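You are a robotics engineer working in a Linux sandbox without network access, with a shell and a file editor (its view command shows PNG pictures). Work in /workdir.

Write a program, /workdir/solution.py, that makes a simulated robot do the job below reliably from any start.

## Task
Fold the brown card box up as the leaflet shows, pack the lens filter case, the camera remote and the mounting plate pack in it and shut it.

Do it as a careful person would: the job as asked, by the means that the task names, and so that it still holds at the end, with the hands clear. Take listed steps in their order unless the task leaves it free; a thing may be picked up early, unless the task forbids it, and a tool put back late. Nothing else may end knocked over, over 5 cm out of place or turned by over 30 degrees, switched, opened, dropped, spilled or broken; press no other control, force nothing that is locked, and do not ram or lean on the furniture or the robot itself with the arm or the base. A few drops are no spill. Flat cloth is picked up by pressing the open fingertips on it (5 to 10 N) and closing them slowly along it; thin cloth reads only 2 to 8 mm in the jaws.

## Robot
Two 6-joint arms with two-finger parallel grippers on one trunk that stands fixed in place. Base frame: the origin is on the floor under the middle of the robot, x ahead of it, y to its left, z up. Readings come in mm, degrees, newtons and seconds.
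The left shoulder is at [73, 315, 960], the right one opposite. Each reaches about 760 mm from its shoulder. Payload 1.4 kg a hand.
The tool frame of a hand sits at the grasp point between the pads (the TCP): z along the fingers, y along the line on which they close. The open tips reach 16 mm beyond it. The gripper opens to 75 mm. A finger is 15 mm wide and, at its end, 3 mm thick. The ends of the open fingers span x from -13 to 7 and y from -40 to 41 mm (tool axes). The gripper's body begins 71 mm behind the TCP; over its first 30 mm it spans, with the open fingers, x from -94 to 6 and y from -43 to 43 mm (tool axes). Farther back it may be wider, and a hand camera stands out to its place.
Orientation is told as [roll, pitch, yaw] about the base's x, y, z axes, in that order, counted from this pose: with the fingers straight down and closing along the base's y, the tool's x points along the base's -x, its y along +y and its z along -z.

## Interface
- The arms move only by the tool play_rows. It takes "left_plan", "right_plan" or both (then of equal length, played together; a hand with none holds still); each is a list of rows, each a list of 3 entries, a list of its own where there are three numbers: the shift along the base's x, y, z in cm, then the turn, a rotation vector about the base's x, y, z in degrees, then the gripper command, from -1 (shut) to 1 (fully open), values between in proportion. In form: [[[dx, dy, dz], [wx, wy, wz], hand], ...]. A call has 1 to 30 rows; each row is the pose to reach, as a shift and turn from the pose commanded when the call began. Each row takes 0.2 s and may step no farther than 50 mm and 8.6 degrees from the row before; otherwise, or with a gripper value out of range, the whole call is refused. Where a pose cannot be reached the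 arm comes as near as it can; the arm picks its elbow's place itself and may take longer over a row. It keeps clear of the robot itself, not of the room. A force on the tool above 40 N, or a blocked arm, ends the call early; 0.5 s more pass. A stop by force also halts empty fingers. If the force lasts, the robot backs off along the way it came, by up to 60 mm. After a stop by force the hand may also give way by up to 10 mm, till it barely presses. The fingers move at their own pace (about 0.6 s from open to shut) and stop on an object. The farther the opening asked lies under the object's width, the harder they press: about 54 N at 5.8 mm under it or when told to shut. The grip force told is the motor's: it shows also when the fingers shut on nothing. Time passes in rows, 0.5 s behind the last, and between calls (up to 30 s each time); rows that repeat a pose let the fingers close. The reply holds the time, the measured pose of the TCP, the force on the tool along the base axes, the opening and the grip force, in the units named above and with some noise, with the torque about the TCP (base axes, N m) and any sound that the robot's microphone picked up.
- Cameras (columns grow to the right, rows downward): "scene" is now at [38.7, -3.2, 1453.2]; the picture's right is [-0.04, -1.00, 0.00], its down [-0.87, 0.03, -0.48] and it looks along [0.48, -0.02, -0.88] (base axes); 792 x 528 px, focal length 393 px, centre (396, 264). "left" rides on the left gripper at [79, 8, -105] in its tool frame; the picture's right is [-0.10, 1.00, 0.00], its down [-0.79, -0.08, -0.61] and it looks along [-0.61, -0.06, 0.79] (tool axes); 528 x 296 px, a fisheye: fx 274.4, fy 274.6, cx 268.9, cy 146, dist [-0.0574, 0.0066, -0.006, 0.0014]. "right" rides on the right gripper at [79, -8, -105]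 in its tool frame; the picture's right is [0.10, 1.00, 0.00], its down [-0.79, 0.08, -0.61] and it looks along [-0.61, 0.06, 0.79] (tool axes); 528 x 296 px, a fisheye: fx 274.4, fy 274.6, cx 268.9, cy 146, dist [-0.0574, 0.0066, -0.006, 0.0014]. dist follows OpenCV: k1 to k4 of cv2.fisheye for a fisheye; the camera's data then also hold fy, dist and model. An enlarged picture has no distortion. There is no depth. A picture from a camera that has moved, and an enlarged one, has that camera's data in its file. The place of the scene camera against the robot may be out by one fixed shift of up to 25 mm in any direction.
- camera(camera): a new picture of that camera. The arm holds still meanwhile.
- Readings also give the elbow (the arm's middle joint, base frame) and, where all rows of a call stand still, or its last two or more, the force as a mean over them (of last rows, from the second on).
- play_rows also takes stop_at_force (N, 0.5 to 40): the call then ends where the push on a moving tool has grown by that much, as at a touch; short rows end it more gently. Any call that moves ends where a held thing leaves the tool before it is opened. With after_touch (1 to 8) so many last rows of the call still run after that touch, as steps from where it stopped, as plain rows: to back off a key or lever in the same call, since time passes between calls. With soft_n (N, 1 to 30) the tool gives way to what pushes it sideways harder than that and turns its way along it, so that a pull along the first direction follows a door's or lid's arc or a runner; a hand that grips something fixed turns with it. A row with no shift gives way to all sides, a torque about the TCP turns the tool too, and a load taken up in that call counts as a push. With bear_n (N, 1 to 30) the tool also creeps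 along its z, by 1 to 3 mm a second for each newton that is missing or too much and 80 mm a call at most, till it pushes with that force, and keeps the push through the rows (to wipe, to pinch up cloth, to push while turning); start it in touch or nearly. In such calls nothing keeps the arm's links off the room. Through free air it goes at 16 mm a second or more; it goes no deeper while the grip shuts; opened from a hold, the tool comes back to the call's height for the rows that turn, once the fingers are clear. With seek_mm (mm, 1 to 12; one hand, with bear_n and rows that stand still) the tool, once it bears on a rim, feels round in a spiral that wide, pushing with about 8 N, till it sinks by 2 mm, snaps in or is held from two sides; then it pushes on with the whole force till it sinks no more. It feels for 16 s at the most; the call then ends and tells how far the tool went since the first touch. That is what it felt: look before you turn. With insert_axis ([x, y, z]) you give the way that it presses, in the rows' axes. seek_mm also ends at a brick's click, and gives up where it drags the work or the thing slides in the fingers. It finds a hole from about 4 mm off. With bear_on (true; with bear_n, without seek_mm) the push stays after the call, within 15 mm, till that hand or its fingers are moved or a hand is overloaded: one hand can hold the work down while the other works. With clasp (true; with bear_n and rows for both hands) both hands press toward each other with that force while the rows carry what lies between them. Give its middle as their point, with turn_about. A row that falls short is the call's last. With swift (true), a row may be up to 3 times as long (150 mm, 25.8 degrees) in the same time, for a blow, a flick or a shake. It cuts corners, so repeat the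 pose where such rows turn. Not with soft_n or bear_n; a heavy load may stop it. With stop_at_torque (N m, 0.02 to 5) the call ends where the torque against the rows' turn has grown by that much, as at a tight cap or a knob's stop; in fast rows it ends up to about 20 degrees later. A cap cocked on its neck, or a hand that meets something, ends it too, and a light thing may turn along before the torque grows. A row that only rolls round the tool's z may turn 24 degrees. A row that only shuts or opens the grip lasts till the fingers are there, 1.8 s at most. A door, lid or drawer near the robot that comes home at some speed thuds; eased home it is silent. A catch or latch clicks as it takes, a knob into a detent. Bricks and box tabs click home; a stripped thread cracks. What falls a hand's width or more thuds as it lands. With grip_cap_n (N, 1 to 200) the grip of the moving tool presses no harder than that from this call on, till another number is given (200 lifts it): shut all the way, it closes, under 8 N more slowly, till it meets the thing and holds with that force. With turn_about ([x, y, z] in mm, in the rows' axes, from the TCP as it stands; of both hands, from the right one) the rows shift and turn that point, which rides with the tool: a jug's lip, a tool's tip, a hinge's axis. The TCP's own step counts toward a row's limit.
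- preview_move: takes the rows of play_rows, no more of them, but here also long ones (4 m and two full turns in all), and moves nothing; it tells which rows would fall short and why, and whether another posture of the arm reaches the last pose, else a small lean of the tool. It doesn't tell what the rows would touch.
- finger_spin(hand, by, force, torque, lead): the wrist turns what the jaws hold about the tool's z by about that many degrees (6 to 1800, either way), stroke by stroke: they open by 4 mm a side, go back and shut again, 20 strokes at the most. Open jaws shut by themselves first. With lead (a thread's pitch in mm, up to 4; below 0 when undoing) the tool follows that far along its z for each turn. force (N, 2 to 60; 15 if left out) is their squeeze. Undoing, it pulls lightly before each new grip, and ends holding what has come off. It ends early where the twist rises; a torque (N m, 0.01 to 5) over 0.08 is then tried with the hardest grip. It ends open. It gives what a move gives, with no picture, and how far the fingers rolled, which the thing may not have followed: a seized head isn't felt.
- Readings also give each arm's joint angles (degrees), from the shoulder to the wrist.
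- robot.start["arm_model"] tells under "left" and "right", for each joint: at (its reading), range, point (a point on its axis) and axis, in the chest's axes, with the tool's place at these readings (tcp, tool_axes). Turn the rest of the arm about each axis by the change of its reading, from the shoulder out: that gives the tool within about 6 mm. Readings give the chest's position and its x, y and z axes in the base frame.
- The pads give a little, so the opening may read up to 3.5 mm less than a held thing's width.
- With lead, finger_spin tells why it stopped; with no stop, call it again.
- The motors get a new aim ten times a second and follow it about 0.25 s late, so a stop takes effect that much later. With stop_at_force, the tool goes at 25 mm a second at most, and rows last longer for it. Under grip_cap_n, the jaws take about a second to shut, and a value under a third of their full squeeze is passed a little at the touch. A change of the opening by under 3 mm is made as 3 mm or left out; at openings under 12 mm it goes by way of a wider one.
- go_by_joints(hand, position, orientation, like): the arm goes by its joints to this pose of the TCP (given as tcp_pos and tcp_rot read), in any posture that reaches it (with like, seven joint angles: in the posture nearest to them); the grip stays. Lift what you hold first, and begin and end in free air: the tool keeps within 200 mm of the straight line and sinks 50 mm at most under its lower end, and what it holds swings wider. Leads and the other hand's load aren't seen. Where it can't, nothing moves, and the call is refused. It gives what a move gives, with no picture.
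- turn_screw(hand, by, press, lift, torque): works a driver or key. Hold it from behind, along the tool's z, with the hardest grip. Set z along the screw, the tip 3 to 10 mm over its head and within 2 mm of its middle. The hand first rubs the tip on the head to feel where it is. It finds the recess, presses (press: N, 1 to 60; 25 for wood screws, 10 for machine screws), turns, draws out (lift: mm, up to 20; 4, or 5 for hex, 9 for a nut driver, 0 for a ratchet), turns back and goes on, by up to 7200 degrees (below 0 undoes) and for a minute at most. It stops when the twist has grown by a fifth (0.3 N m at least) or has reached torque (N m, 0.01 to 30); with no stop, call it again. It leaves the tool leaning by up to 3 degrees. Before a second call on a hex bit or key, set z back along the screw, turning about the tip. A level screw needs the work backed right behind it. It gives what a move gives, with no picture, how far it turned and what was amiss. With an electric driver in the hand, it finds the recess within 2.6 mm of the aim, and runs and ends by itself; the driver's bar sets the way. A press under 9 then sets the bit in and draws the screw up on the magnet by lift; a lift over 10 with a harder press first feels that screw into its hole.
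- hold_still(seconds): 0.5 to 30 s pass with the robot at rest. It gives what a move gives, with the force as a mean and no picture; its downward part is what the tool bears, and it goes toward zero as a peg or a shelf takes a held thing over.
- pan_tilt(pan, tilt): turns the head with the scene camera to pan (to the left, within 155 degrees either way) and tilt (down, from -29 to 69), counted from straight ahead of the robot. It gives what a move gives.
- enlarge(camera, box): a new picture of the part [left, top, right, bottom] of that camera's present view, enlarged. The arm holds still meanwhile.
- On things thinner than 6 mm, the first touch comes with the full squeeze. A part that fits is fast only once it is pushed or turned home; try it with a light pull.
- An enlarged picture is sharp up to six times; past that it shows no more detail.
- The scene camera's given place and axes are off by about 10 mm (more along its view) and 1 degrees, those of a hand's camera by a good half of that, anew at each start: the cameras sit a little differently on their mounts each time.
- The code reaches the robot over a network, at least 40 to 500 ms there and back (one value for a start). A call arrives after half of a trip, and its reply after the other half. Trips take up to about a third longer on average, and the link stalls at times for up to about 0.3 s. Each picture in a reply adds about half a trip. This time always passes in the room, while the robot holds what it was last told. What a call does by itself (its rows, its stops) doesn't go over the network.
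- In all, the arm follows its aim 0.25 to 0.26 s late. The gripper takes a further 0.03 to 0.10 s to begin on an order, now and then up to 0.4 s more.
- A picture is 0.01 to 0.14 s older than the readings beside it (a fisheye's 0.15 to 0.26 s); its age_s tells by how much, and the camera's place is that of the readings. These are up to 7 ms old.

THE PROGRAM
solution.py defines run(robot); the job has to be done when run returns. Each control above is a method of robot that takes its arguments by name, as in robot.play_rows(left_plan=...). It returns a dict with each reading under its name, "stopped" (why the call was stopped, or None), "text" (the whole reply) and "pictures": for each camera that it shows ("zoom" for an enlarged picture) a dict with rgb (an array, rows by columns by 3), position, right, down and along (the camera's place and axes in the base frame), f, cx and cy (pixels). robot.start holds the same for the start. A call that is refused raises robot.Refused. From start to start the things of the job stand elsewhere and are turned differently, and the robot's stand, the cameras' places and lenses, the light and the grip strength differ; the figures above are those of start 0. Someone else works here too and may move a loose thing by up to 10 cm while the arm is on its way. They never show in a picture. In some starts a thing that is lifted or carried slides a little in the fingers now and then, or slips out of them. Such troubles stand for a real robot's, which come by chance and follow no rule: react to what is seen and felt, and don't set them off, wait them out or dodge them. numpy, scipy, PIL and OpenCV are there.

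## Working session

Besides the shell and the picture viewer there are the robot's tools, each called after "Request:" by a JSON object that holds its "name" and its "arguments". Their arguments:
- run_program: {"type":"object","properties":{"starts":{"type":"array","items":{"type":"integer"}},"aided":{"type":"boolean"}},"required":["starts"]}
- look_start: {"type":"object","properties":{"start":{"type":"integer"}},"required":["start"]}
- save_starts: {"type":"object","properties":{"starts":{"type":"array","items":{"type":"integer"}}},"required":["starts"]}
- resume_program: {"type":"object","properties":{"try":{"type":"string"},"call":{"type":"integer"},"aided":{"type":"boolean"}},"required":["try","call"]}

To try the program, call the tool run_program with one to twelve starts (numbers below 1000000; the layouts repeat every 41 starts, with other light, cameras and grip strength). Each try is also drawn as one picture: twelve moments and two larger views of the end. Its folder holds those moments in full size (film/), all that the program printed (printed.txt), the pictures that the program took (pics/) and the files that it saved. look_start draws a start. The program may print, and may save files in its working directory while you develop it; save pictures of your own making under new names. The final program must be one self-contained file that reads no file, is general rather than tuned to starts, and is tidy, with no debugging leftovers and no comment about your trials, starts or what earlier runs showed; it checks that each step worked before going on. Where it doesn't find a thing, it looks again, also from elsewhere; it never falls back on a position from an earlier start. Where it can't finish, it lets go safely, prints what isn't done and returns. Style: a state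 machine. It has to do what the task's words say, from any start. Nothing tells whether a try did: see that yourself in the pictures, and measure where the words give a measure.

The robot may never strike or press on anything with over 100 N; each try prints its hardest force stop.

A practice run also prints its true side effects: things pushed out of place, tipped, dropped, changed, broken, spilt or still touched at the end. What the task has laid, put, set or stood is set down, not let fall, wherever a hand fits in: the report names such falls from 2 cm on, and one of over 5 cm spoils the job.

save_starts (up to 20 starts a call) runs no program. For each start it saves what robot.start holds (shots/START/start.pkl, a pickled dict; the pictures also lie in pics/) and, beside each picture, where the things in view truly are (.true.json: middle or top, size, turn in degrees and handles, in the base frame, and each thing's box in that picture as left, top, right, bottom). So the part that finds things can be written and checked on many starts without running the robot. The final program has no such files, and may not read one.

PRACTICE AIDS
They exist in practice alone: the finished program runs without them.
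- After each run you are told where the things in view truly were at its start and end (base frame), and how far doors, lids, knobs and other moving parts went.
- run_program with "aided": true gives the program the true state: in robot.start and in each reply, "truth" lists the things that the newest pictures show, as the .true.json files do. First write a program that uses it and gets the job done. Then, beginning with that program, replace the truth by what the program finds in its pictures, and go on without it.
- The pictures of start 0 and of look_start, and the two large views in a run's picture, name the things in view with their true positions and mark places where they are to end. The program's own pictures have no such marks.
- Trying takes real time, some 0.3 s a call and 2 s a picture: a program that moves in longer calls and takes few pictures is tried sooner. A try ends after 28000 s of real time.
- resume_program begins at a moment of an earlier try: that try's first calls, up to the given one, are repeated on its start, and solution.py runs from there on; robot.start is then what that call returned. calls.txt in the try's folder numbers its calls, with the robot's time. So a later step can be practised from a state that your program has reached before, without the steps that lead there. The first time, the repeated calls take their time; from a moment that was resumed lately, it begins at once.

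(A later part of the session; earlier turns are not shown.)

```bash
cd /workdir && wc -l src/*.py dev/*.py tools/* && cat tools/mk tools/L && cat src/a_geometry.py src/b_rig.py
```

```text
   208 src/a_geometry.py
   274 src/b_rig.py
   102 src/c_model.py
   534 src/d_vision.py
   560 src/e_skills.py
   325 src/f_job.py
    61 dev/check.py
    25 dev/e1.py
    12 dev/e10.py
    31 dev/e11.py
     8 dev/e12.py
     7 dev/e13.py
     8 dev/e14.py
     9 dev/e15.py
     7 dev/e16.py
     6 dev/e17.py
     7 dev/e18.py
    12 dev/e19.py
    31 dev/e2.py
     8 dev/e20.py
     6 dev/e21.py
     6 dev/e22.py
    11 dev/e23.py
    11 dev/e2b.py
    11 dev/e3.py
    25 dev/e4.py
    10 dev/e5.py
     7 dev/e6.py
    23 dev/e7.py
    24 dev/e8.py
    11 dev/e9.py
    39 dev/fold1.py
   202 dev/fold10.py
    34 dev/fold2.py
    24 dev/fold3.py
    54 dev/fold4.py
    56 dev/fold5.py
    27 dev/fold6.py
   122 dev/fold7.py
   189 dev/fold8.py
   176 dev/fold9.py
    58 dev/hooks.py
   124 dev/lib0.py
   144 dev/lib1.py
    18 dev/snap.py
     8 dev/t_a.py
    20 dev/t_cal.py
    11 dev/t_drag.py
    14 dev/t_shut.py
    58 dev/truth_eyes.py
     3 tools/L
     3 tools/R
     2 tools/S
    17 tools/geom.py
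    17 tools/km.py
    11 tools/lib.py
    42 tools/maps.py
     3 tools/mk
    45 tools/mock.py
    15 tools/mont.py
    19 tools/rch.py
    18 tools/reach.py
    30 tools/reach2.py
    20 tools/rect.py
    14 tools/summ.py
    14 tools/top.py
    12 tools/top2.py
  4043 total
#!/bin/bash
# mk files... : source parts + hooks + experiment
cd /workdir; cat src/[a-z]_*.py dev/hooks.py "$@" > solution.py; python3 -m py_compile solution.py
#!/bin/bash
# L [start] : log of the newest run
cd /workdir; d=$(ls -d runs/*start$1* | tail -1); [ -n "$1" ] && d=$(ls -d runs/*start$1 runs/*start$1_* 2>/dev/null | sort | tail -1); echo $d; cut -c1-230 $d/log.txt
"""Fold a card mailer box from its flat blank, pack three things in it and shut it.

Lengths are in mm, angles in degrees, forces in N. The box frame has its origin in the middle of
the box's floor, b towards the front wall and a across it, away from the robot.
"""
import re

import cv2
import numpy as np
from scipy import ndimage, optimize
from scipy.spatial.transform import Rotation

TABLE = 740.0
HANDS = ("left", "right")


# ---------------------------------------------------------------------------------------------
# Geometry
# ---------------------------------------------------------------------------------------------

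def vec(*values):
    return np.array(values, float)


UP = vec(0, 0, 1)
FINGERS_DOWN = np.diag([-1.0, 1.0, -1.0])


def sind(angle):
    return np.sin(np.radians(angle))


def cosd(angle):
    return np.cos(np.radians(angle))


def atand(y, x):
    return np.degrees(np.arctan2(y, x))


def wrap(angle, period=360):
    return (angle + period / 2) % period - period / 2


def length(v):
    return np.linalg.norm(v, axis=-1)


def unit(v):
    return v / length(v)[..., None]


def turn(axis, angle):
    """Rotation matrices about the x, y or z axis (0, 1, 2)."""
    i, j = (axis + 1) % 3, (axis + 2) % 3
    matrix = np.zeros(np.shape(angle) + (3, 3))
    matrix[..., axis, axis] = 1
    matrix[..., i, i] = matrix[..., j, j] = cosd(angle)
    matrix[..., j, i] = sind(angle)
    matrix[..., i, j] = -sind(angle)
    return matrix


def frame(z, x):
    """Tool axes with the fingers along z and the hand's camera towards x."""
    z = unit(z)
    x = unit(x - z * (z @ x))
    return np.stack([x, np.cross(z, x), z], axis=1)


def angle_between(first, second):
    cosine = ((first * second).sum(axis=(-1, -2)) - 1) / 2
    return np.degrees(np.arccos(np.clip(cosine, -1, 1)))


def rotation(degrees):
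    return Rotation.from_rotvec(degrees, degrees=True).as_matrix()


def grid(*ranges):
    """All combinations of values, one in each row."""
    return np.stack(np.meshgrid(*ranges, indexing="ij"), axis=-1).reshape(-1, len(ranges))


def outside(points, outline):
    """How far points lie outside the convex hull of an outline; negative within it."""
    hull = cv2.convexHull(np.float32(outline[:, :2]))
    flat = np.reshape(points[..., :2], (-1, 2))
    return -np.reshape([cv2.pointPolygonTest(hull, tuple(point), True) for point in flat], points.shape[:-1])


class Place:
    """A place and heading on the table."""

    def __init__(self, x, y, yaw):
        self.x, self.y, self.yaw = float(x), float(y), float(yaw)
        self.origin = vec(x, y, TABLE)
        self.axes = turn(2, yaw)

    def point(self, a, b, z=0):
        return self.origin + self.axes @ vec(a, b, z)

    def vector(self, a, b, z=0):
        return self.axes @ vec(a, b, z)

    def world(self, points):
        return self.origin + points @ self.axes.T

    def local(self, points):
        return (points - self.origin) @ self.axes

    def shifted(self, x, y, yaw):
        return Place(self.x + x, self.y + y, self.yaw + yaw)

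    def towards(self, other, share):
        x, y, _ = self.origin + share * (other.origin - self.origin)
        return Place(x, y, self.yaw + share * wrap(other.yaw - self.yaw))

    def near(self, other, distance, angle):
        return (length(self.origin - other.origin) < distance
                and abs(wrap(self.yaw - other.yaw)) < angle)


# ---------------------------------------------------------------------------------------------
# Arm model
# ---------------------------------------------------------------------------------------------

SHOULDER = {"left": vec(60, 300, 960), "right": vec(60, -300, 960)}
WRIST_TO_TOOL = vec(44, 0, 166.3)
TIP = vec(0, 0, 16)
HAND_BODY = np.vstack([grid((6, -94), (-43, 43), [-87]), grid([100], (-25, 25), [-115])])
JOINT_STIFFNESS = vec(80, 80, 80, 10, 10, 10)
JOINT_FRICTION = vec(0.5, 0.9, 0.7, 0.12, 0.1, 0.05)


def inverse_kinematics(hand, position, axes):
    """Joint angles for tool poses, and the margin that is left to the arm's limits."""
    wrist = position - axes @ WRIST_TO_TOOL - SHOULDER[hand]
    j1 = atand(wrist[..., 1], wrist[..., 0])
    tool = turn(2, -j1) @ axes
    x, z = tool[..., 0], tool[..., 2]
    j5 = np.degrees(np.arcsin(np.clip(z[..., 1], -1, 1)))
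    pitch = atand(-z[..., 2], z[..., 0])
    unrolled = -turn(1, pitch)[..., 2]
    j6 = atand((x * np.cross(z, unrolled)).sum(-1), (x * unrolled).sum(-1))
    out = length(wrist[..., :2]) - 20 - 74 * cosd(pitch)
    rise = wrist[..., 2] + 74 * sind(pitch)
    upper, fore = 264.0, np.hypot(245, 60)
    spare = upper + fore - np.hypot(out, rise)
    span = np.clip(np.hypot(out, rise), 20, upper + fore - 1e-6)

    def corner(side, opposite):
        return np.degrees(np.arccos((side**2 + span**2 - opposite**2) / (2 * side * span)))

    j2 = 90 - atand(rise, out) - corner(upper, fore)
    forearm = atand(rise, out) - corner(fore, upper) - atand(60, 245)
    j3, j4 = 90 - forearm - j2, pitch + forearm
    margin = np.min([spare, 175 - j3, 88 - abs(j4), 88 - abs(j5), 118 - abs(j6)], axis=0)
    return np.stack([j1, j2, j3, j4, j5, j6], axis=-1), margin


def forward_kinematics(hand, joints):
    """The joints' places and axes, and the tool's pose."""
    links = ((2, 0, (20, 0, 0)), (1, 0, (0, 0, 264)), (1, -90, (245, 0, 60)),
             (1, 0, (74, 0, 0)), (2, 0, (0, 0, 0)), (0, 0, (0, 0, 0)))
    place = SHOULDER[hand] + 0 * joints[..., :3]
    axes, places, directions = np.eye(3), [], []
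    for index, (axis, offset, link) in enumerate(links):
        axes = axes @ turn(axis, joints[..., index] + offset)
        places.append(place)
        directions.append(axes[..., axis])
        place = place + axes @ vec(*link)
    axes = axes @ turn(1, 90)
    return np.stack(places, -2), np.stack(directions, -2), place + axes @ WRIST_TO_TOOL, axes


def moved(hand, position, axes, joints, other_joints):
    """What becomes of tool poses when their joints take other angles."""
    _, _, before, before_axes = forward_kinematics(hand, joints)
    _, _, after, after_axes = forward_kinematics(hand, other_joints)
    return position + after - before, after_axes @ np.swapaxes(before_axes, -1, -2) @ axes


def loaded(hand, position, axes, force, at):
    """The pose to command so that the soft arm, held at a pose, pushes with a force at a point."""
    joints = inverse_kinematics(hand, position, axes)[0]
    places, directions, _, _ = forward_kinematics(hand, joints)
    torque = (np.cross(directions, at[..., None, :] - places) * force[..., None, :]).sum(-1) / 1000
    return moved(hand, position, axes, joints, joints + np.degrees(torque / JOINT_STIFFNESS))


def strain(hand, tips, axes):
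    """A cost for rows of fingertip poses: nearness to the limits, and friction felt at the tool."""
    position = tips - axes @ TIP
    joints, margin = inverse_kinematics(hand, position, axes)
    places, directions, tool, _ = forward_kinematics(hand, joints)
    levers = np.cross(directions, tool[..., None, :] - places) / 1000
    jacobian = np.concatenate([levers, directions], axis=-1) + 1e-6 * np.eye(6)
    friction = length(abs(np.linalg.inv(jacobian)[..., :3, :]) @ JOINT_FRICTION).max(-1)
    margin = margin.min(-1)
    return np.minimum(friction, 30) + 0.3 * np.maximum(0, 20 - margin) + 5 * np.maximum(0, 3 - margin)


def sag(hand, tip, axes, force, at):
    """How far the command has to lie from a pose for that force, in degrees or their like."""
    position = tip - axes @ TIP
    commanded, commanded_axes = loaded(hand, position, axes, force, at)
    return np.maximum(length(commanded - position) / 6, angle_between(commanded_axes, axes))


# ---------------------------------------------------------------------------------------------
# Robot interface
# ---------------------------------------------------------------------------------------------

class Stuck(Exception):
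    """The job cannot go on."""


class Pose:
    """A command for one hand. Parts that are None stay as they were."""

    def __init__(self, position=None, axes=None, width=None):
        self.position, self.axes, self.width = position, axes, width

    def after(self, former):
        return Pose(former.position if self.position is None else self.position,
                    former.axes if self.axes is None else self.axes,
                    former.width if self.width is None else self.width)

    def raised(self, height, width=None):
        return Pose(self.position + UP * height, self.axes, self.width if width is None else width)


def jaws(width):
    return Pose(width=width)


def aim(hand, tip, axes, width=None, force=None, at=None):
    """The command that puts the middle of the fingertips at a point, pushing with a force."""
    position = tip - axes @ TIP
    if force is not None and np.any(force):
        position, axes = loaded(hand, position, axes, force, tip if at is None else at)
    return Pose(position, axes, width)


PARKED = {"left": Pose(vec(250, 480, 1000), FINGERS_DOWN, 75),
          "right": Pose(vec(250, -480, 1000), FINGERS_DOWN, 75)}


class Arm:
    """How the true angles of an arm's joints differ from those that its motors tell."""

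    def __init__(self, hand, offsets=0.0, gains=1.0):
        self.hand, self.offsets, self.gains = hand, offsets, gains

    def true(self, pose):
        joints = inverse_kinematics(self.hand, pose.position, pose.axes)[0]
        position, axes = moved(self.hand, pose.position, pose.axes, joints, self.gains * joints + self.offsets)
        return Pose(position, axes, pose.width)

    def told(self, pose):
        return Arm(self.hand, -self.offsets / self.gains, 1 / self.gains).true(pose)


class Rig:
    """Moves the arms to true, absolute poses.

    When the blank lies the other way round, the rig is mirrored: left and right change places in
    all that is commanded and read, and the rest of the program sees the same job as ever.
    """

    def __init__(self, robot):
        self.robot = robot
        self.reading = robot.start
        self.sign = 1
        self.sounds = ""
        self.arms = {hand: Arm(hand) for hand in HANDS}
        self.sent = {hand: self.told(hand, self.width(hand)) for hand in HANDS}

    def mirror(self):
        self.sign = -self.sign
        flip = np.diag([1.0, -1.0, 1.0])
        self.sent = {other: Pose(flip @ pose.position, flip @ pose.axes @ flip, pose.width)
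                     for other, pose in zip(HANDS[::-1], map(self.sent.get, HANDS))}

    def real(self, hand):
        return hand if self.sign > 0 else HANDS[hand == "left"]

    def polar(self, v):
        return np.asarray(v, float) * (1, self.sign, 1)

    def axial(self, v):
        return np.asarray(v, float) * (self.sign, 1, self.sign)

    def read(self, hand, name):
        return self.reading[f"{self.real(hand)}_{name}"]

    def told(self, hand, width=None):
        angles = self.axial(self.read(hand, "tcp_rot"))
        axes = Rotation.from_euler("xyz", angles, degrees=True).as_matrix() @ FINGERS_DOWN
        return Pose(self.polar(self.read(hand, "tcp_pos")), axes, width)

    def measured(self, hand, width=None):
        return self.arms[hand].true(self.told(hand, width))

    def command(self, hand):
        return self.arms[hand].true(self.sent[hand])

    def position(self, hand):
        return self.measured(hand).position

    def axes(self, hand):
        return self.measured(hand).axes

    def tip(self, hand):
        return self.position(hand) + self.axes(hand) @ TIP

    def force(self, hand):
        return self.polar(self.read(hand, "ft_force"))

    def torque(self, hand):
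        return self.axial(self.read(hand, "ft_torque"))

    def width(self, hand):
        return self.read(hand, "opening")

    def squeeze(self, hand):
        return self.read(hand, "grasp_force")

    def call(self, control, **arguments):
        reply = getattr(self.robot, control)(**arguments)
        if "left_tcp_pos" in reply:
            self.reading = reply
        self.sounds += " ".join(re.findall(r"heard: (.*)", reply["text"]))
        return reply

    def wait(self, seconds):
        self.call("hold_still", seconds=seconds)

    def travel(self, hand, pose):
        """Go through free air by the joints, or along a straight line if the robot finds no way."""
        goal = self.arms[hand].told(Pose(pose.position, pose.axes, self.sent[hand].width))
        angles = Rotation.from_matrix(goal.axes @ FINGERS_DOWN).as_euler("xyz", degrees=True)
        try:
            self.call("go_by_joints", hand=self.real(hand), position=self.polar(goal.position).tolist(),
                      orientation=self.axial(angles).tolist())
            self.sent[hand] = goal
        except self.robot.Refused:
            self.move(**{hand: [Pose(pose.position, pose.axes)]})

    def park(self, *hands):
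        for hand in hands or HANDS:
            if length(self.position(hand) - PARKED[hand].position) > 30:
                self.travel(hand, PARKED[hand])

    def rows(self, paths, step, swing):
        """Cut the hands' paths into rows that the robot accepts."""
        rows = [{hand: self.sent[hand] for hand in paths}]
        for index in range(max(map(len, paths.values()))):
            start, goal = rows[-1], {hand: path[min(index, len(path) - 1)] for hand, path in paths.items()}
            shifts = {hand: goal[hand].position - start[hand].position for hand in paths}
            turns = {hand: Rotation.from_matrix(goal[hand].axes @ start[hand].axes.T).as_rotvec()
                     for hand in paths}
            need = max(max(length(shifts[hand]) / step, np.degrees(length(turns[hand])) / swing)
                       for hand in paths)
            count = max(1, int(np.ceil(need - 1e-6)))
            for share in np.arange(1, count + 1) / count:
                rows.append({hand: Pose(start[hand].position + share * shifts[hand],
                                        Rotation.from_rotvec(share * turns[hand]).as_matrix() @ start[hand].axes,
                                        goal[hand].width) for hand in paths})
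        return rows[1:]

    def encode(self, hand, pose):
        start = self.sent[hand]
        twist = Rotation.from_matrix(pose.axes @ start.axes.T).as_rotvec(degrees=True)
        return [self.polar((pose.position - start.position) / 10).tolist(), self.axial(twist).tolist(),
                float(np.clip(pose.width / 37.5 - 1, -1, 1))]

    def move(self, step=30, swing=7, rest=0, **options):
        """Play paths (left=[...], right=[...]) and rest for some rows. False if an arm was stopped."""
        paths = {hand: [] for hand in HANDS if hand in options}
        for hand, path in paths.items():
            former = self.command(hand)
            for pose in options.pop(hand):
                former = pose.after(former)
                path.append(self.arms[hand].told(former))
        rows = self.rows(paths, step, swing)
        rows += rows[-1:] * rest
        while rows:
            batch, rows = rows[:30], rows[30:]
            plans = {f"{self.real(hand)}_plan": [self.encode(hand, row[hand]) for row in batch] for hand in paths}
            reply = self.call("play_rows", **plans, **options)
            stop = re.search(r"stopped in row (\d+)", reply["text"])
            if not stop and "out of reach" not in reply["text"]:
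                self.sent.update(batch[-1])
                continue
            done = min(int(stop.group(1)), len(batch)) if stop else len(batch)
            self.sent.update({hand: self.told(hand, batch[done - 1][hand].width) for hand in paths})
            if "left the tool" not in reply["text"]:
                return False
            rows = batch[done - 1:] + rows
            rows = self.rows({hand: [row[hand] for row in rows] for hand in paths}, 49, 8.5)
        return True

    def settle(self, hand, pose, times=1):
        """Take out the arm's droop at a pose in free air, and tell how far the command now leads."""
        for _ in range(times):
            error = pose.position - self.position(hand)
            if length(error) < 1.5:
                break
            command = self.command(hand)
            self.move(**{hand: [Pose(command.position + error, pose.axes @ self.axes(hand).T @ command.axes)]})
        return self.command(hand).position - pose.position

    def lift(self, hand, height, width=None):
        self.move(**{hand: [self.measured(hand, self.sent[hand].width).raised(height, width)]}, step=25)


class Plane:
    """A hand at work in the upright plane across a crease.

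    u runs inward from the crease and z up from the table. Roll tips the hand's body inward. Side
    tells at which end of the crease the hand's camera is, and lean tips the hand that way.
    """

    def __init__(self, rig, hand, origin, inward, side=1, lean=0):
        self.rig, self.hand, self.origin, self.inward = rig, hand, origin, inward
        self.side, self.lean = side, lean
        self.along = np.cross(UP, inward)
        self.bias = vec(0, 0, 0)
        self.level = 0.0

    def point(self, u, z):
        return self.origin + self.inward * u + UP * z

    def axes(self, roll):
        camera = self.along * self.side
        body = (UP * cosd(roll) + self.inward * sind(roll)) * cosd(self.lean) + camera * sind(self.lean)
        return frame(-body, camera)

    def pose(self, u, z, roll, width, finger=0, push=(0, 0), at=None):
        """The fingertips' middle, or a point that lies `finger` inward of it, at (u, z)."""
        axes = self.axes(roll + self.level)
        tip = self.point(u, z) + self.bias - finger * self.side * axes[:, 1]
        force = self.inward * push[0] + UP * push[1]
        return aim(self.hand, tip, axes, width, force, self.point(*((u, z) if at is None else at)))

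    def span(self, inner, outer, push=(0, 0), at=None):
        """The two fingertips at the given points."""
        gap = inner - outer
        return self.pose(*(inner + outer) / 2, -atand(gap[1], gap[0]), length(gap), push=push, at=at)

    def straddle(self, u, z, roll, width, push=(0, 0)):
        """The outer fingertip at (u, z)."""
        return self.span(vec(u, z) + width * vec(cosd(roll), -sind(roll)), vec(u, z), push)

    def where(self, finger=0):
        tip = self.rig.tip(self.hand) + finger * self.side * self.rig.axes(self.hand)[:, 1] - self.origin
        return vec(tip @ self.inward, tip[2])

    def roll(self):
        return np.degrees(np.arcsin(-self.side * self.rig.axes(self.hand)[2, 1]))

    def width(self):
        return self.rig.width(self.hand)

    def pressure_centre(self):
        """How far inward of the fingertips' middle the table's reaction acts."""
        return -1000 * (self.rig.torque(self.hand) @ self.along) / max(self.rig.force(self.hand)[2], 3)

    def go(self, *poses, **options):
        return self.rig.move(**{self.hand: poses}, **options)

    def arrive(self, above, ready, times=1):
        """Travel to one pose, go on to the next and take out the droop there."""
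        self.rig.travel(self.hand, above)
        self.go(ready, rest=1, grip_cap_n=200)
        self.bias = self.bias + self.rig.settle(self.hand, ready, times)

    def keys(self, keys):
        return (np.array([self.point(u, z) for u, z, _ in keys]),
                np.array([self.axes(roll) for _, _, roll in keys]))
```

```bash
cd /workdir && cat src/c_model.py && cat dev/hooks.py dev/check.py
```

```text
# ---------------------------------------------------------------------------------------------
# The box and the things to pack
# ---------------------------------------------------------------------------------------------

HALF = 91.6
WALL = 59.0
LID = 173.0
CARD = 3.0

ITEMS = {"lens filter case": (54, 54), "camera remote": (34, 82), "mounting plate pack": (44, 66)}
ITEM_HEIGHT = 16.0


def item_corners(name, place):
    width, depth = ITEMS[name]
    return place.world(grid((-width / 2, width / 2), (-depth / 2, depth / 2), (0, ITEM_HEIGHT)))


def both_sides(points):
    """A closed outline from its half at a > 0."""
    return points + [(-a, b) for a, b in points[::-1]]


def panel_table():
    """For each panel: its parent, a point on its crease, the way inward from there, its outline."""
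    panels = {
        "floor": (None, (0, 0), (0, 1), both_sides([(HALF, -HALF), (HALF, HALF)])),
        "front": ("floor", (0, HALF), (0, -1), both_sides([(HALF, HALF), (HALF, 150.6)])),
        "top": ("front", (0, 150.6), (0, -1), both_sides([(89, 150.6), (89, 157.4)])),
        "inner": ("top", (0, 157.4), (0, -1), both_sides([(88, 157.4), (86, 214.5)])),
        "back": ("floor", (0, -HALF), (0, 1), both_sides([(HALF, -150.7), (HALF, -HALF)])),
        "lid": ("back", (0, -150.7), (0, 1), both_sides([(87.5, -323.7), (87.5, -150.7)])),
        "flap": ("lid", (0, -323.7), (0, 1), both_sides([(70.5, -374), (82.5, -323.7)])),
    }
    ear = [(94.5, 88.4), (149, 88.4), (149, 127), (137.5, 147.7), (94.5, 147.7)]
    wing = [(87, -157.4), (102, -161), (116, -174), (128, -192), (138, -212.5), (138, -296.5), (87, -316.5)]
    for name, sign in (("near", -1), ("far", 1)):
        side = [(HALF, -88.4), (150.8, -88.4), (150.8, 88.4), (HALF, 88.4)]
        panels[name] = ("floor", (sign * HALF, 0), (-sign, 0), [(sign * a, b) for a, b in side])
        panels[name + " wing"] = ("lid", (sign * 87, -255), (-sign, 0), [(sign * a, b) for a, b in wing])
        for end, way in ((" front ear", 1), (" back ear", -1)):
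            panels[name + end] = (name, (sign * 120, way * 88.4), (0, -way), [(sign * a, way * b) for a, b in ear])
    return panels


PANELS = panel_table()
PARENTS = [list(PANELS).index(parent) for parent, *_ in PANELS.values() if parent]
CREASE_POINTS = np.array([(*point, 0) for _, point, _, _ in PANELS.values()], float)
CREASE_AXES = np.array([turn(2, atand(inward[1], inward[0])) for _, _, inward, _ in PANELS.values()])
SOLIDS = np.array([[(a, b, z) for a, b in (outline * 2)[:7] for z in (-CARD / 2, CARD / 2)]
                   for *_, outline in PANELS.values()])
EARS = ("near front ear", "far front ear", "far back ear", "near back ear")
DEPTH = {"near": WALL, "far": WALL, "inner": 57, "near wing": 51, "far wing": 51, "flap": 50}
PLAY = {"near": (-55, 55), "far": (-55, 55), "inner": (-20, 20),
        "near wing": (-25, 25), "far wing": (-25, 25), "flap": (25, 45)}


class Box:
    """Where the box is and how far each panel is folded."""

    def __init__(self, place, angles=None):
        self.place = place
        self.angles = dict.fromkeys(PANELS, 0.0) | (angles or {})

    def changed(self, place=None, **angles):
        return Box(place or self.place, self.angles | angles)

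    def transforms(self):
        """For each panel, the turn and shift that take it from the flat blank into the robot's frame."""
        folds = CREASE_AXES @ turn(1, vec(*map(self.angles.get, PANELS))) @ np.swapaxes(CREASE_AXES, 1, 2)
        turns, shifts = [self.place.axes], [self.place.point(0, 0, CARD / 2)]
        for parent, fold, pivot in zip(PARENTS, folds[1:], CREASE_POINTS[1:]):
            turns.append(turns[parent] @ fold)
            shifts.append(shifts[parent] + (turns[parent] - turns[-1]) @ pivot)
        return np.array(turns), np.array(shifts)

    def solids(self):
        """The panels' corners in the robot's frame."""
        turns, shifts = self.transforms()
        return SOLIDS @ np.swapaxes(turns, 1, 2) + shifts[:, None]

    def corners(self):
        return self.solids().reshape(-1, 3)


def ray(angle):
    """The direction (u, z) of a panel that is folded up by this angle."""
    return vec(-cosd(angle), sind(angle))


def on_inner_wall(fold, distance):
    """A point (u, z) on the outside of the inner wall, rolled over the upright front wall."""
    top = max(5, fold - 115)
    return vec(0, CARD / 2 + WALL) + 6.8 * ray(90 + top) + distance * ray(90 + fold) + CARD / 2 * ray(fold)


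def on_lid(back, lid, distance, inside=0):
    """A point (u, z) on the lid, seen from the back wall's crease."""
    return (vec(0, CARD / 2) + WALL * ray(back) + distance * ray(back + lid)
            + inside * ray(back + lid + 90))


# ---- development hooks -----------------------------------------------------------------------
import pickle, time, sys
np.set_printoptions(precision=1,suppress=True,linewidth=220)
LOG=open('log.txt','w'); DATA=[]; TRUTH={}; FRESH=set(); GOT=set(); NCALL=[0]; RIG=[None]
def log(*a):
    print(*['%.1f'%x if isinstance(x,(float,np.floating)) else x for x in a],file=LOG,flush=True)
TN={'front wall':'front','wall top':'top','inner wall':'inner','back wall':'back','lid':'lid','lid flap':'flap'}
def note(r):
    if 'truth' in r: FRESH.clear()
    for t in r.get('truth',[]):
        n=t['name'].replace('brown card box','').strip() or 'box'; TRUTH[n]=t; FRESH.add(n)
def tname(n,sign):
    if n in TN: return TN[n]
    w=n.split(); s='near' if (w[0]=='right')==(sign>0) else 'far'
    return s+{'side':'','lid':' wing','front':' front ear','back':' back ear'}[w[1]]
def true_box(rig,prior=None):
    t=TRUTH['box']; c=t['centre']; yaw=wrap(t['yaw']+180) if rig.sign>0 else -wrap(t['yaw'])
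    a=dict(prior.angles) if prior else {}
    a.update({tname(n,rig.sign):t['now'] for n,t in TRUTH.items() if 'now' in t and (n in FRESH or not prior)})
    P=Place(c[0],c[1]*rig.sign,yaw); GOT.update(tname(n,rig.sign) for n in FRESH if 'now' in TRUTH[n]); direct={tname(n,rig.sign) for n in FRESH if 'now' in TRUTH[n]}
    for n in FRESH:
        if n.endswith('ear'):
            side=tname(n,rig.sign).split()[0]; v=np.array(TRUTH[n]['axis'])*(1,rig.sign,1)@P.axes; sg=-1 if side=='near' else 1
            ang=atand(v[2],sg*v[0]); ang=(ang+20)%180-20
            if side not in direct: a[side]=float(ang); GOT.add(side)
    return Box(P,a)
def true_items(rig):
    return {n:(Place(TRUTH[n]['centre'][0],TRUTH[n]['centre'][1]*rig.sign,TRUTH[n]['yaw']*rig.sign),TRUTH[n]['centre'][2]-748,TRUTH[n]['tilt']) for n in ITEMS if n in TRUTH}
SHORT={'near':'n','far':'f','near front ear':'nf','far front ear':'ff','far back ear':'fb','near back ear':'nb','front':'c1','top':'c2','inner':'c3','near wing':'nw','far wing':'fw','flap':'fl','back':'c4','lid':'c5'}
def show(b,former=None):
    return '(%.0f,%.0f,%.0f) '%(b.place.x,b.place.y,b.place.yaw)+' '.join('%s=%.0f'%(s,b.angles[n]) for n,s in SHORT.items() if abs(b.angles[n]-(former.angles[n] if former else 0))>1.4)
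_call=Rig.call
def call(self,control,**k):
    RIG[0]=self
    try: r=_call(self,control,**k)
    except self.robot.Refused as e:
        log('  REFUSED',control,str(e)[:120]); raise
    NCALL[0]+=1; note(r)
    for l in r['text'].split('\n'):
        if not l.startswith(('clock','left_','right_','chest','head pan','taken','stops so far')) and 'joints allow' not in l and 'times; it has' not in l and l.strip():
            log('  !',NCALL[0],sys._getframe(2).f_code.co_name,sys._getframe(3).f_code.co_name,l.replace('; the commanded pose is now the measured one','').replace('approached as far as the arm can: ','')[:150])
    return r
Rig.call=call
def traced(cls,name,detail=False):
    f=getattr(cls,name)
    def g(self,*a,**k):
        n=NCALL[0]; r=f(self,*a,**k)
        log(n,name,*[x if isinstance(x,(str,int,float)) else '(%.0f,%.0f,%.0f)'%(x.x,x.y,x.yaw) for x in a if isinstance(x,(str,int,float,Place))],*(['->',r] if isinstance(r,(bool,np.bool_)) else []),*WAY); WAY.clear(); return r
    setattr(cls,name,g)
WAY=[]
_choose=Hands.choose
def choose(self,*a,**k):
    r=_choose(self,*a,**k); WAY[:]=['[%.0f %d %d c%.0f]'%(*r[0],r[1])]; return r
Hands.choose=choose
for n in('drag','carry','pry','fold_over','flatten','turn_ear','lift_front','roll_front','raise_back','shut_lid','pick','put','rake'):
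    if hasattr(Hands,n): traced(Hands,n)


AIDED=lambda:'box' in TRUTH
def keep(tag,**info):
    DATA.append(dict(tag=tag,n=NCALL[0],sign=RIG[0].sign,truth=dict(TRUTH),fresh=set(FRESH),**info)); pickle.dump(DATA,open('data.pkl','wb'))
def pk(b): return (b.place.x,b.place.y,b.place.yaw,dict(b.angles))
def after(cls,name):
    def deco(fn):
        f=getattr(cls,name)
        def g(self,*a,**k):
            r=f(self,*a,**k); fn(self,r,*a,**k); return r
        setattr(cls,name,g)
    return deco
OFF=[None]; LASTQ=[0]; LASTV=[None]
def mine(P):
    T,M=OFF[0]; p=M.world(T.local(P.origin)); return Place(p[0],p[1],P.yaw+M.yaw-T.yaw)
@after(Eyes,'enlarged')
def _(s,v,*a): LASTV[0]=NCALL[0]
@after(BoxFit,'quality')
def _(s,q,b):
    LASTQ[0]=q
    if q<=.5: log('  lowq %.2f'%q,show(b))
@after(Eyes,'survey')
def _(s,b):
    log('survey',NCALL[0],show(b),'edge',s.table_edge,'sign',s.rig.sign,'colours',np.round(s.colours,2).tolist())
    for h,c in s.cameras.items(): log('  ',h,int(np.any(c.weights,axis=(1,2)).sum()),len(c.views),c.errors)
    if AIDED(): OFF[0]=(true_box(s.rig).place,b.place); log('   true',show(true_box(s.rig)))
    keep('survey',box=pk(b),head=(s.head.position,s.head.axes,s.head.focal,s.head.centre),colours=s.colours,background=s.background.astype(np.float16),edge=s.table_edge,errors={h:c.errors for h,c in s.cameras.items()},told={h:[(p.position,p.axes) for p in c.poses] for h,c in s.cameras.items()})
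    cv2.imwrite('room.png',np.uint8(np.clip(s.room*3,0,255))[::-1,::-1])
@after(Eyes,'box')
def _(s,b,former,goal,expected):
    err=''
    if AIDED():
        GOT.clear(); T=true_box(s.rig,b); T.place=mine(T.place); e=T.place.local(b.place.origin)[:2]; ey=wrap(b.place.yaw-T.place.yaw)
        err=' '.join('%s:%.0f'%(k,T.angles[n]) for n,k in SHORT.items() if abs(b.angles[n]-T.angles[n])>(2.4 if 'wing' in n else 3.4) and n not in('top',) and not(n=='inner' and b.angles['front']>80))
        if length(e)>2.5 or abs(ey)>1: err+=' POS %s %.1f'%(e,ey)
        if TRUTH['box']['tilt']: err+=' tilt %s'%TRUTH['box']['tilt']
    log('   ',NCALL[0],show(b,former),*(['q%.2f'%LASTQ[0]] if LASTQ[0]<.65 else []),*(['| true',err] if err else []))
    keep('box',prior=pk(former),goal=goal and (goal.x,goal.y,goal.yaw),expected=expected,now=pk(b),true=pk(T) if AIDED() else None)
WAS={}
def cmp_item(s,n,P,tag):
    t=''
    if AIDED() and OFF[0] and n in TRUTH:
        T,z,tilt=true_items(s.rig)[n]; T=mine(T); d=length(T.origin-P.origin) if P else 0
        if P and (d>4 or abs(wrap(T.yaw-P.yaw,90))>5) or not P or z>5 or tilt: t='| true (%.0f,%.0f,%.0f) z%d tilt%d'%(T.x,T.y,T.yaw,z,tilt)
    if t or not P or n not in WAS or length(WAS[n].origin-P.origin)>5: log('   ',NCALL[0],tag,n.split()[-1],'(%.0f,%.0f,%.0f)'%(P.x,P.y,P.yaw) if P else None,t)
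    if P: WAS[n]=P
@after(Eyes,'items')
def _(s,r):
    for n,P in r.items(): cmp_item(s,n,P,'items')
@after(Eyes,'item')
def _(s,r,n,near,hand=None):
    cmp_item(s,n,r,'hover' if hand else 'zoom')
    if hand: keep('hover',name=n,near=(near.x,near.y,near.yaw),hand=hand,told=(s.rig.told(hand).position,s.rig.told(hand).axes))
_run=run
def run(robot):
    note(robot.start)
    try: _run(robot)
    except Exception:
        import traceback; log(traceback.format_exc()); raise
    log('end',NCALL[0],'clock',RIG[0].reading['clock'],*([show(true_box(RIG[0]))]+['%s %s z%d t%d'%(n.split()[-1],true_box(RIG[0]).place.local(P.origin)[:2],z,t) for n,(P,z,t) in true_items(RIG[0]).items()] if AIDED() else []))
```

```bash
cd /workdir && sed -n 1,280p src/d_vision.py
```

```text
# ---------------------------------------------------------------------------------------------
# Pictures
# ---------------------------------------------------------------------------------------------

CELL = 3.0
GROUND = grid(np.arange(120, 900, CELL), np.arange(-810, 810, CELL), [TABLE]).reshape(260, 540, 3)


def ground_cells(points):
    return (points[..., :2] - GROUND[0, 0, :2]) / CELL


def ground_mask(outlines, margin):
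    mask = np.zeros(GROUND.shape[:2], np.uint8)
    for outline in outlines:
        cv2.fillConvexPoly(mask, cv2.convexHull(np.int32(np.round(ground_cells(outline)[:, ::-1]))), 1)
    return cv2.dilate(mask, disc(margin / CELL))


class View:
    """A picture and its camera, in the rig's frame."""

    def __init__(self, picture, sign):
        flip = vec(1, sign, 1)
        smooth = cv2.GaussianBlur(np.float32(picture["rgb"][:, ::sign]), (0, 0), 0.7)
        red, green, blue = np.moveaxis(np.log(smooth + 8), -1, 0)
        self.light, self.redness, self.greenness = (red + green + blue) / 3, red - green, green - np.maximum(red, blue)
        self.warmth = red - blue + np.log((285 - smooth[..., 2]) / (285 - smooth[..., 0])) / 2
        self.size = vec(*red.shape[::-1])
        self.position = flip * picture["position"]
        self.axes = np.stack([sign * flip * picture["right"], flip * picture["down"], flip * picture["along"]], axis=1)
        self.focal = picture["f"]
        self.centre = vec(picture["cx"] if sign > 0 else self.size[0] - picture["cx"], picture["cy"]) - 0.5
        self.fisheye = picture.get("dist")

    def project(self, points):
        local = (points - self.position) @ self.axes
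        flat, depth = local[..., :2], local[..., 2]
        if self.fisheye is None:
            return self.centre + self.focal * flat / np.maximum(depth, 1)[..., None]
        radius = length(flat) + 1e-9
        angle = np.minimum(np.arctan2(radius, depth), 1.5)
        bent = angle * np.polyval([*self.fisheye[::-1], 1], angle**2)
        return self.centre + self.focal * flat * (bent / radius)[..., None]

    def shows(self, points, shut_fingers=True):
        """Whether points lie in the picture and, for a hand's camera, clear of the fingers."""
        pixels = self.project(points)
        inside = ((pixels > 1) & (pixels < self.size - 2)).all(axis=-1)
        if self.fisheye is not None and shut_fingers:
            across, down = np.moveaxis((pixels - self.centre) / self.focal, -1, 0)
            inside &= (np.hypot(across, down) < 0.98) & (abs(across) > np.minimum(down + 0.29, 0.65))
        return inside

    def sample(self, image, points):
        pixels = np.float32(self.project(points))
        rows = pixels.reshape(-1, pixels.shape[-2], 2)
        values = cv2.remap(image, rows, None, cv2.INTER_LINEAR, borderMode=cv2.BORDER_REPLICATE)
        return values.reshape(pixels.shape[:-1])

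    def pixel_size(self, point):
        return length(point - self.position) / self.focal

    def silhouette(self, solids):
        """A mask of convex solids that are given by their corners."""
        mask = np.zeros(self.light.shape, np.uint8)
        for corners in np.int32(16 * self.project(solids)):
            cv2.fillConvexPoly(mask, cv2.convexHull(corners), 1, shift=4)
        return mask

    def from_ground(self, image):
        """A map of the table as this camera would see it."""
        corners = GROUND[[0, 0, -1, -1], [0, -1, -1, 0]]
        warp = cv2.getPerspectiveTransform(np.float32(ground_cells(corners)[:, ::-1]), np.float32(self.project(corners)))
        return cv2.warpPerspective(image, warp, self.light.shape[::-1], borderMode=cv2.BORDER_REPLICATE)


def disc(radius):
    return cv2.getStructuringElement(cv2.MORPH_ELLIPSE, (2 * round(radius) + 1,) * 2)


def covered(image, mask):
    return cv2.mean(image, mask)[0] * cv2.countNonZero(mask)


def contrast(image, mask, width):
    """Half the step of an image across the outline of a mask."""
    return (cv2.mean(image, mask - cv2.erode(mask, disc(width)))[0]
            - cv2.mean(image, cv2.dilate(mask, disc(width)) - mask)[0]) / 2


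def best_place(score, place, step, turning):
    """The place near a given one that scores highest."""
    simplex = np.vstack([np.zeros(3), np.diag([step, step, turning])])
    result = optimize.minimize(lambda shift: -score(place.shifted(*shift)), simplex[0], method="Nelder-Mead",
                               options={"initial_simplex": simplex, "xatol": 0.15, "fatol": np.inf, "maxfev": 150})
    return place.shifted(*result.x)


# ---------------------------------------------------------------------------------------------
# The flat blank, and the cameras and arms measured against it
# ---------------------------------------------------------------------------------------------

def cut_edges(spacing):
    """Points along the blank's outline, the way outward from each, and the panel that each is on."""
    outlines = [np.array([(a, b, 0) for a, b in panel[3]], float) for panel in PANELS.values()]
    rows = []
    for index, outline in enumerate(outlines):
        for start, end in zip(outline, np.roll(outline, -1, axis=0)):
            out = np.cross(unit(end - start), UP)
            out *= np.sign(out @ (start - outline.mean(axis=0)))
            count = round(length(end - start) / spacing)
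            rows += [(start + (end - start) * (step + 0.5) / count, out, index) for step in range(count)]
    points, outs, panels = map(np.array, zip(*rows))
    free = np.min([outside(points + 7 * outs, outline) for outline in outlines], axis=0) > 0
    return points[free], outs[free], panels[free]


EDGE_POINTS, EDGE_OUTS, EDGE_PANELS = cut_edges(6)
FLUTED = (abs(EDGE_OUTS[:, 0]) > 0.6) & np.isin(EDGE_PANELS, [
    index for index, name in enumerate(PANELS) if name.startswith(("near", "far"))])


def find_table_edge(view, box):
    """The x at which the floor gives way to the table."""
    warmth = view.sample(view.warmth, GROUND)
    drop = np.clip(warmth[:-4] - warmth[4:], -0.1, 0.5) * (1 - ground_mask(box.solids(), 15)[2:-2])
    x = GROUND[2:-2, 0, 0]
    return x[np.argmax(drop[:, abs(GROUND[0, :, 1]) < 450].mean(axis=1) * (x < box.place.x - 50))]


def find_blank(view):
    """The place at which the flat blank's outline fits the picture best, and how well."""
    warmth = view.sample(view.warmth, GROUND)
    places, scores = [], []
    for yaw in range(-75, 76, 3):
        kernel = np.zeros((281, 281), np.float32)
        for offset in (-14, -9, -4, 4, 9, 14):
            cells = np.int32(np.round((EDGE_POINTS + offset * EDGE_OUTS) @ turn(2, yaw).T / CELL)) + 140
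            np.add.at(kernel, (cells[:, 0], cells[:, 1]), -np.sign(offset) / (3 * len(cells)))
        _, score, _, (column, row) = cv2.minMaxLoc(cv2.filter2D(warmth, -1, kernel))
        places.append(Place(*GROUND[row, column, :2], yaw))
        scores.append(score)
    return places[np.argmax(scores)], max(scores)


def card_colours(view, place):
    """The warmth of the card and of the table, taken on both sides of the flat blank's outline."""
    shown = view.shows(place.world(EDGE_POINTS))
    inside, beyond = (view.sample(view.warmth, place.world(EDGE_POINTS + offset * EDGE_OUTS))[shown]
                      for offset in (-10, 10))
    return np.percentile(inside, 60), np.percentile(beyond, 40)


def card_map(view, card, table):
    """From 1 on brown card to -1 on the table."""
    span = np.clip(card - table, 0.5, 0.85)
    return np.float32(np.clip(4 * (view.warmth - table) / span - 2, -1, 1))


def match_outline(view, place, reach):
    """Points of the blank's outline, the way across it, how far that way the picture has it, and how clearly."""
    points, outs = place.world(EDGE_POINTS), EDGE_OUTS @ place.axes.T
    points[:, 2] += CARD * (((points - view.position) * outs).sum(-1) > 0)
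    shown = view.shows(points)
    points, outs = points[shown], outs[shown]
    across = unit(np.cross(points - view.position, np.cross(outs, UP)))
    across *= np.sign((across * outs).sum(-1))[:, None]
    step = max(0.5, reach / 12)
    offsets = step * np.arange(-round(reach / step) - 4, round(reach / step) + 5)
    card = card_map(view, *card_colours(view, place))
    profiles = view.sample(card, points[:, None] + across[:, None] * offsets[:, None])
    drops = ndimage.correlate1d(profiles, vec(1, 1.5, 1.5, 1, 0, -1, -1.5, -1.5, -1) / 10, axis=1)[:, 3:-3]
    best = 1 + np.argmax(drops[:, 1:-1] - 0.2 * abs(offsets[4:-4]) / reach, axis=1)
    before, peak, after = (drops[np.arange(len(best)), best + k] for k in (-1, 0, 1))
    fraction = np.clip((after - before) / (2 * np.maximum(2 * peak - before - after, 1e-3)), -0.5, 0.5)
    return points, across, offsets[best + 3] + step * fraction, np.clip(2 * peak - 0.3, 0, 1)


def locate_camera(view, place, reach, spread):
    """Move a view's camera so that it sees the flat blank where the picture shows it.

    Gives the covariance of the camera's shift and turn, and the share of the outline that fits.
    """
    position, axes = view.position, view.axes
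    prior, change = np.diag(np.repeat(spread, 3) ** -2.0), np.zeros(6)
    for reach in np.geomspace(reach, 3, 8):
        if view.shows(place.world(EDGE_POINTS)).sum() < 20:
            return np.linalg.inv(prior), 0.0
        points, across, offsets, clarity = match_outline(view, place, reach)
        slopes = -np.hstack([across, np.radians(np.cross(points - view.position, across))])
        step = np.zeros(6)
        for _ in range(4):
            misses = offsets - slopes @ step
            weights = clarity / (1 + (misses / (reach / 4 + 0.3))**2)**2 / 1.5**2
            information = slopes.T @ (weights[:, None] * slopes) + prior
            step = np.linalg.solve(information, slopes.T @ (weights * offsets) - prior @ change)
        change += step
        view.position, view.axes = position + change[:3], rotation(change[3:]) @ axes
    return np.linalg.inv(information), np.mean((clarity > 0.3) & (abs(misses) < 1.5))


class HandCamera:
    """Pictures of the flat blank from one hand. They show how its arm and its camera's mount are off."""

    SPREAD = np.concatenate([(1.5, 2, 2, 3, 3, 3), [1.5] * 6, [5] * 3, [0.6] * 3])
    MIDDLE = vec(0, 20, 90, 70, 0, 0)

    def __init__(self, hand, view, told):
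        self.hand, self.lens = hand, view
        self.offset, self.mount = (view.position - told.position) @ told.axes, told.axes.T @ view.axes
        self.errors = np.zeros(len(self.SPREAD))
        self.views, self.poses, self.weights = [], [], []

    def viewpoints(self, box, count):
        """Poses above the blank that show much of its outline and differ widely in their joint angles."""
        random, outline = np.random.default_rng(0), box.place.world(EDGE_POINTS)
        poses, joints = [], []
        for a, b, z, yaw, tilt_x, tilt_y in random.uniform((-150, -380, 75, 0, -30, -30), (130, 230, 110, 360, 30, 30), (2500, 6)):
            axes = rotation(vec(tilt_x, tilt_y, 0)) @ turn(2, yaw) @ FINGERS_DOWN
            tip = box.place.point(a, b, z)
            pose, body = aim(self.hand, tip, axes, 0), tip + HAND_BODY @ axes.T
            angles, margin = inverse_kinematics(self.hand, pose.position, axes)
            if margin > 10 and tip[0] > 290 and (body > (230, -np.inf, TABLE + 90)).all() and body[:, 0].max() < box.place.x + 170:
                self.lens.position, self.lens.axes = self.camera(pose, self.errors)
                if (self.lens.shows(outline) & (length(outline - self.lens.position) < 380)).sum() > 70:
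                    poses.append(pose)
                    joints.append(angles * (2, 2, 1, 1, 1.5, 0.5))
        chosen, joints = [0], np.array(joints)
        while len(chosen) < min(count, len(poses)):
            chosen.append(np.argmax(length(joints[:, None] - joints[chosen]).min(axis=1)))
        return [poses[index] for index in sorted(chosen, key=lambda index: joints[index, 5])]

    def all_poses(self):
        return Pose(np.array([pose.position for pose in self.poses]), np.array([pose.axes for pose in self.poses]))

    def arm(self, errors):
        return Arm(self.hand, errors[:6] - errors[6:12] * self.MIDDLE / 100, 1 + errors[6:12] / 100)

    def camera(self, told, errors):
        tool = self.arm(errors).true(told)
        return tool.position + tool.axes @ (self.offset + errors[12:15]), tool.axes @ rotation(errors[15:]) @ self.mount

    def locate(self, place, reach, spread):
        self.weights = []
        for view, position, axes in zip(self.views, *self.camera(self.all_poses(), self.errors)):
            view.position, view.axes = position, axes
            covariance, fit = locate_camera(view, place, reach, spread)
            covariance += np.diag(np.repeat((1, 0.2), 3) ** 2)
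            self.weights.append((fit > 0.5) * np.linalg.inv(np.linalg.cholesky(covariance)))

    def misses(self, errors, place, other_place):
        """How far the cameras, carried from one place of the blank to another, lie from where the arm has them."""
        position, axes = self.camera(self.all_poses(), errors)
        seen = place.world(other_place.local(position)) - [view.position for view in self.views]
        turns = place.axes @ other_place.axes.T @ axes @ [view.axes.T for view in self.views]
        misses = np.hstack([seen, Rotation.from_matrix(turns).as_rotvec(degrees=True)])
        return np.concatenate([np.einsum("nij,nj->ni", self.weights, misses).ravel(), errors / self.SPREAD])


def calibrate_arms(cameras, first_place):
    """Fit the errors of both arms to their pictures, and give the blank's place that goes with them."""
    place, values = first_place, np.zeros(3 + 2 * len(HandCamera.SPREAD))

    def misses(values):
        parts = [camera.misses(errors, place, first_place.shifted(*values[:3]))
                 for camera, errors in zip(cameras, np.split(values[3:], 2))]
        return np.concatenate(parts + [values[:3] / (15, 15, 1.5)])

    for reach, spread in ((45, (25, 4)), (24, (15, 4)), (10, (15, 4))):
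        for camera in cameras:
            camera.locate(place, reach, spread)
        values = optimize.least_squares(misses, values, loss="cauchy", f_scale=2.5, max_nfev=25).x
        place = first_place.shifted(*values[:3])
        for camera, errors in zip(cameras, np.split(values[3:], 2)):
            camera.errors = errors
    return place
```

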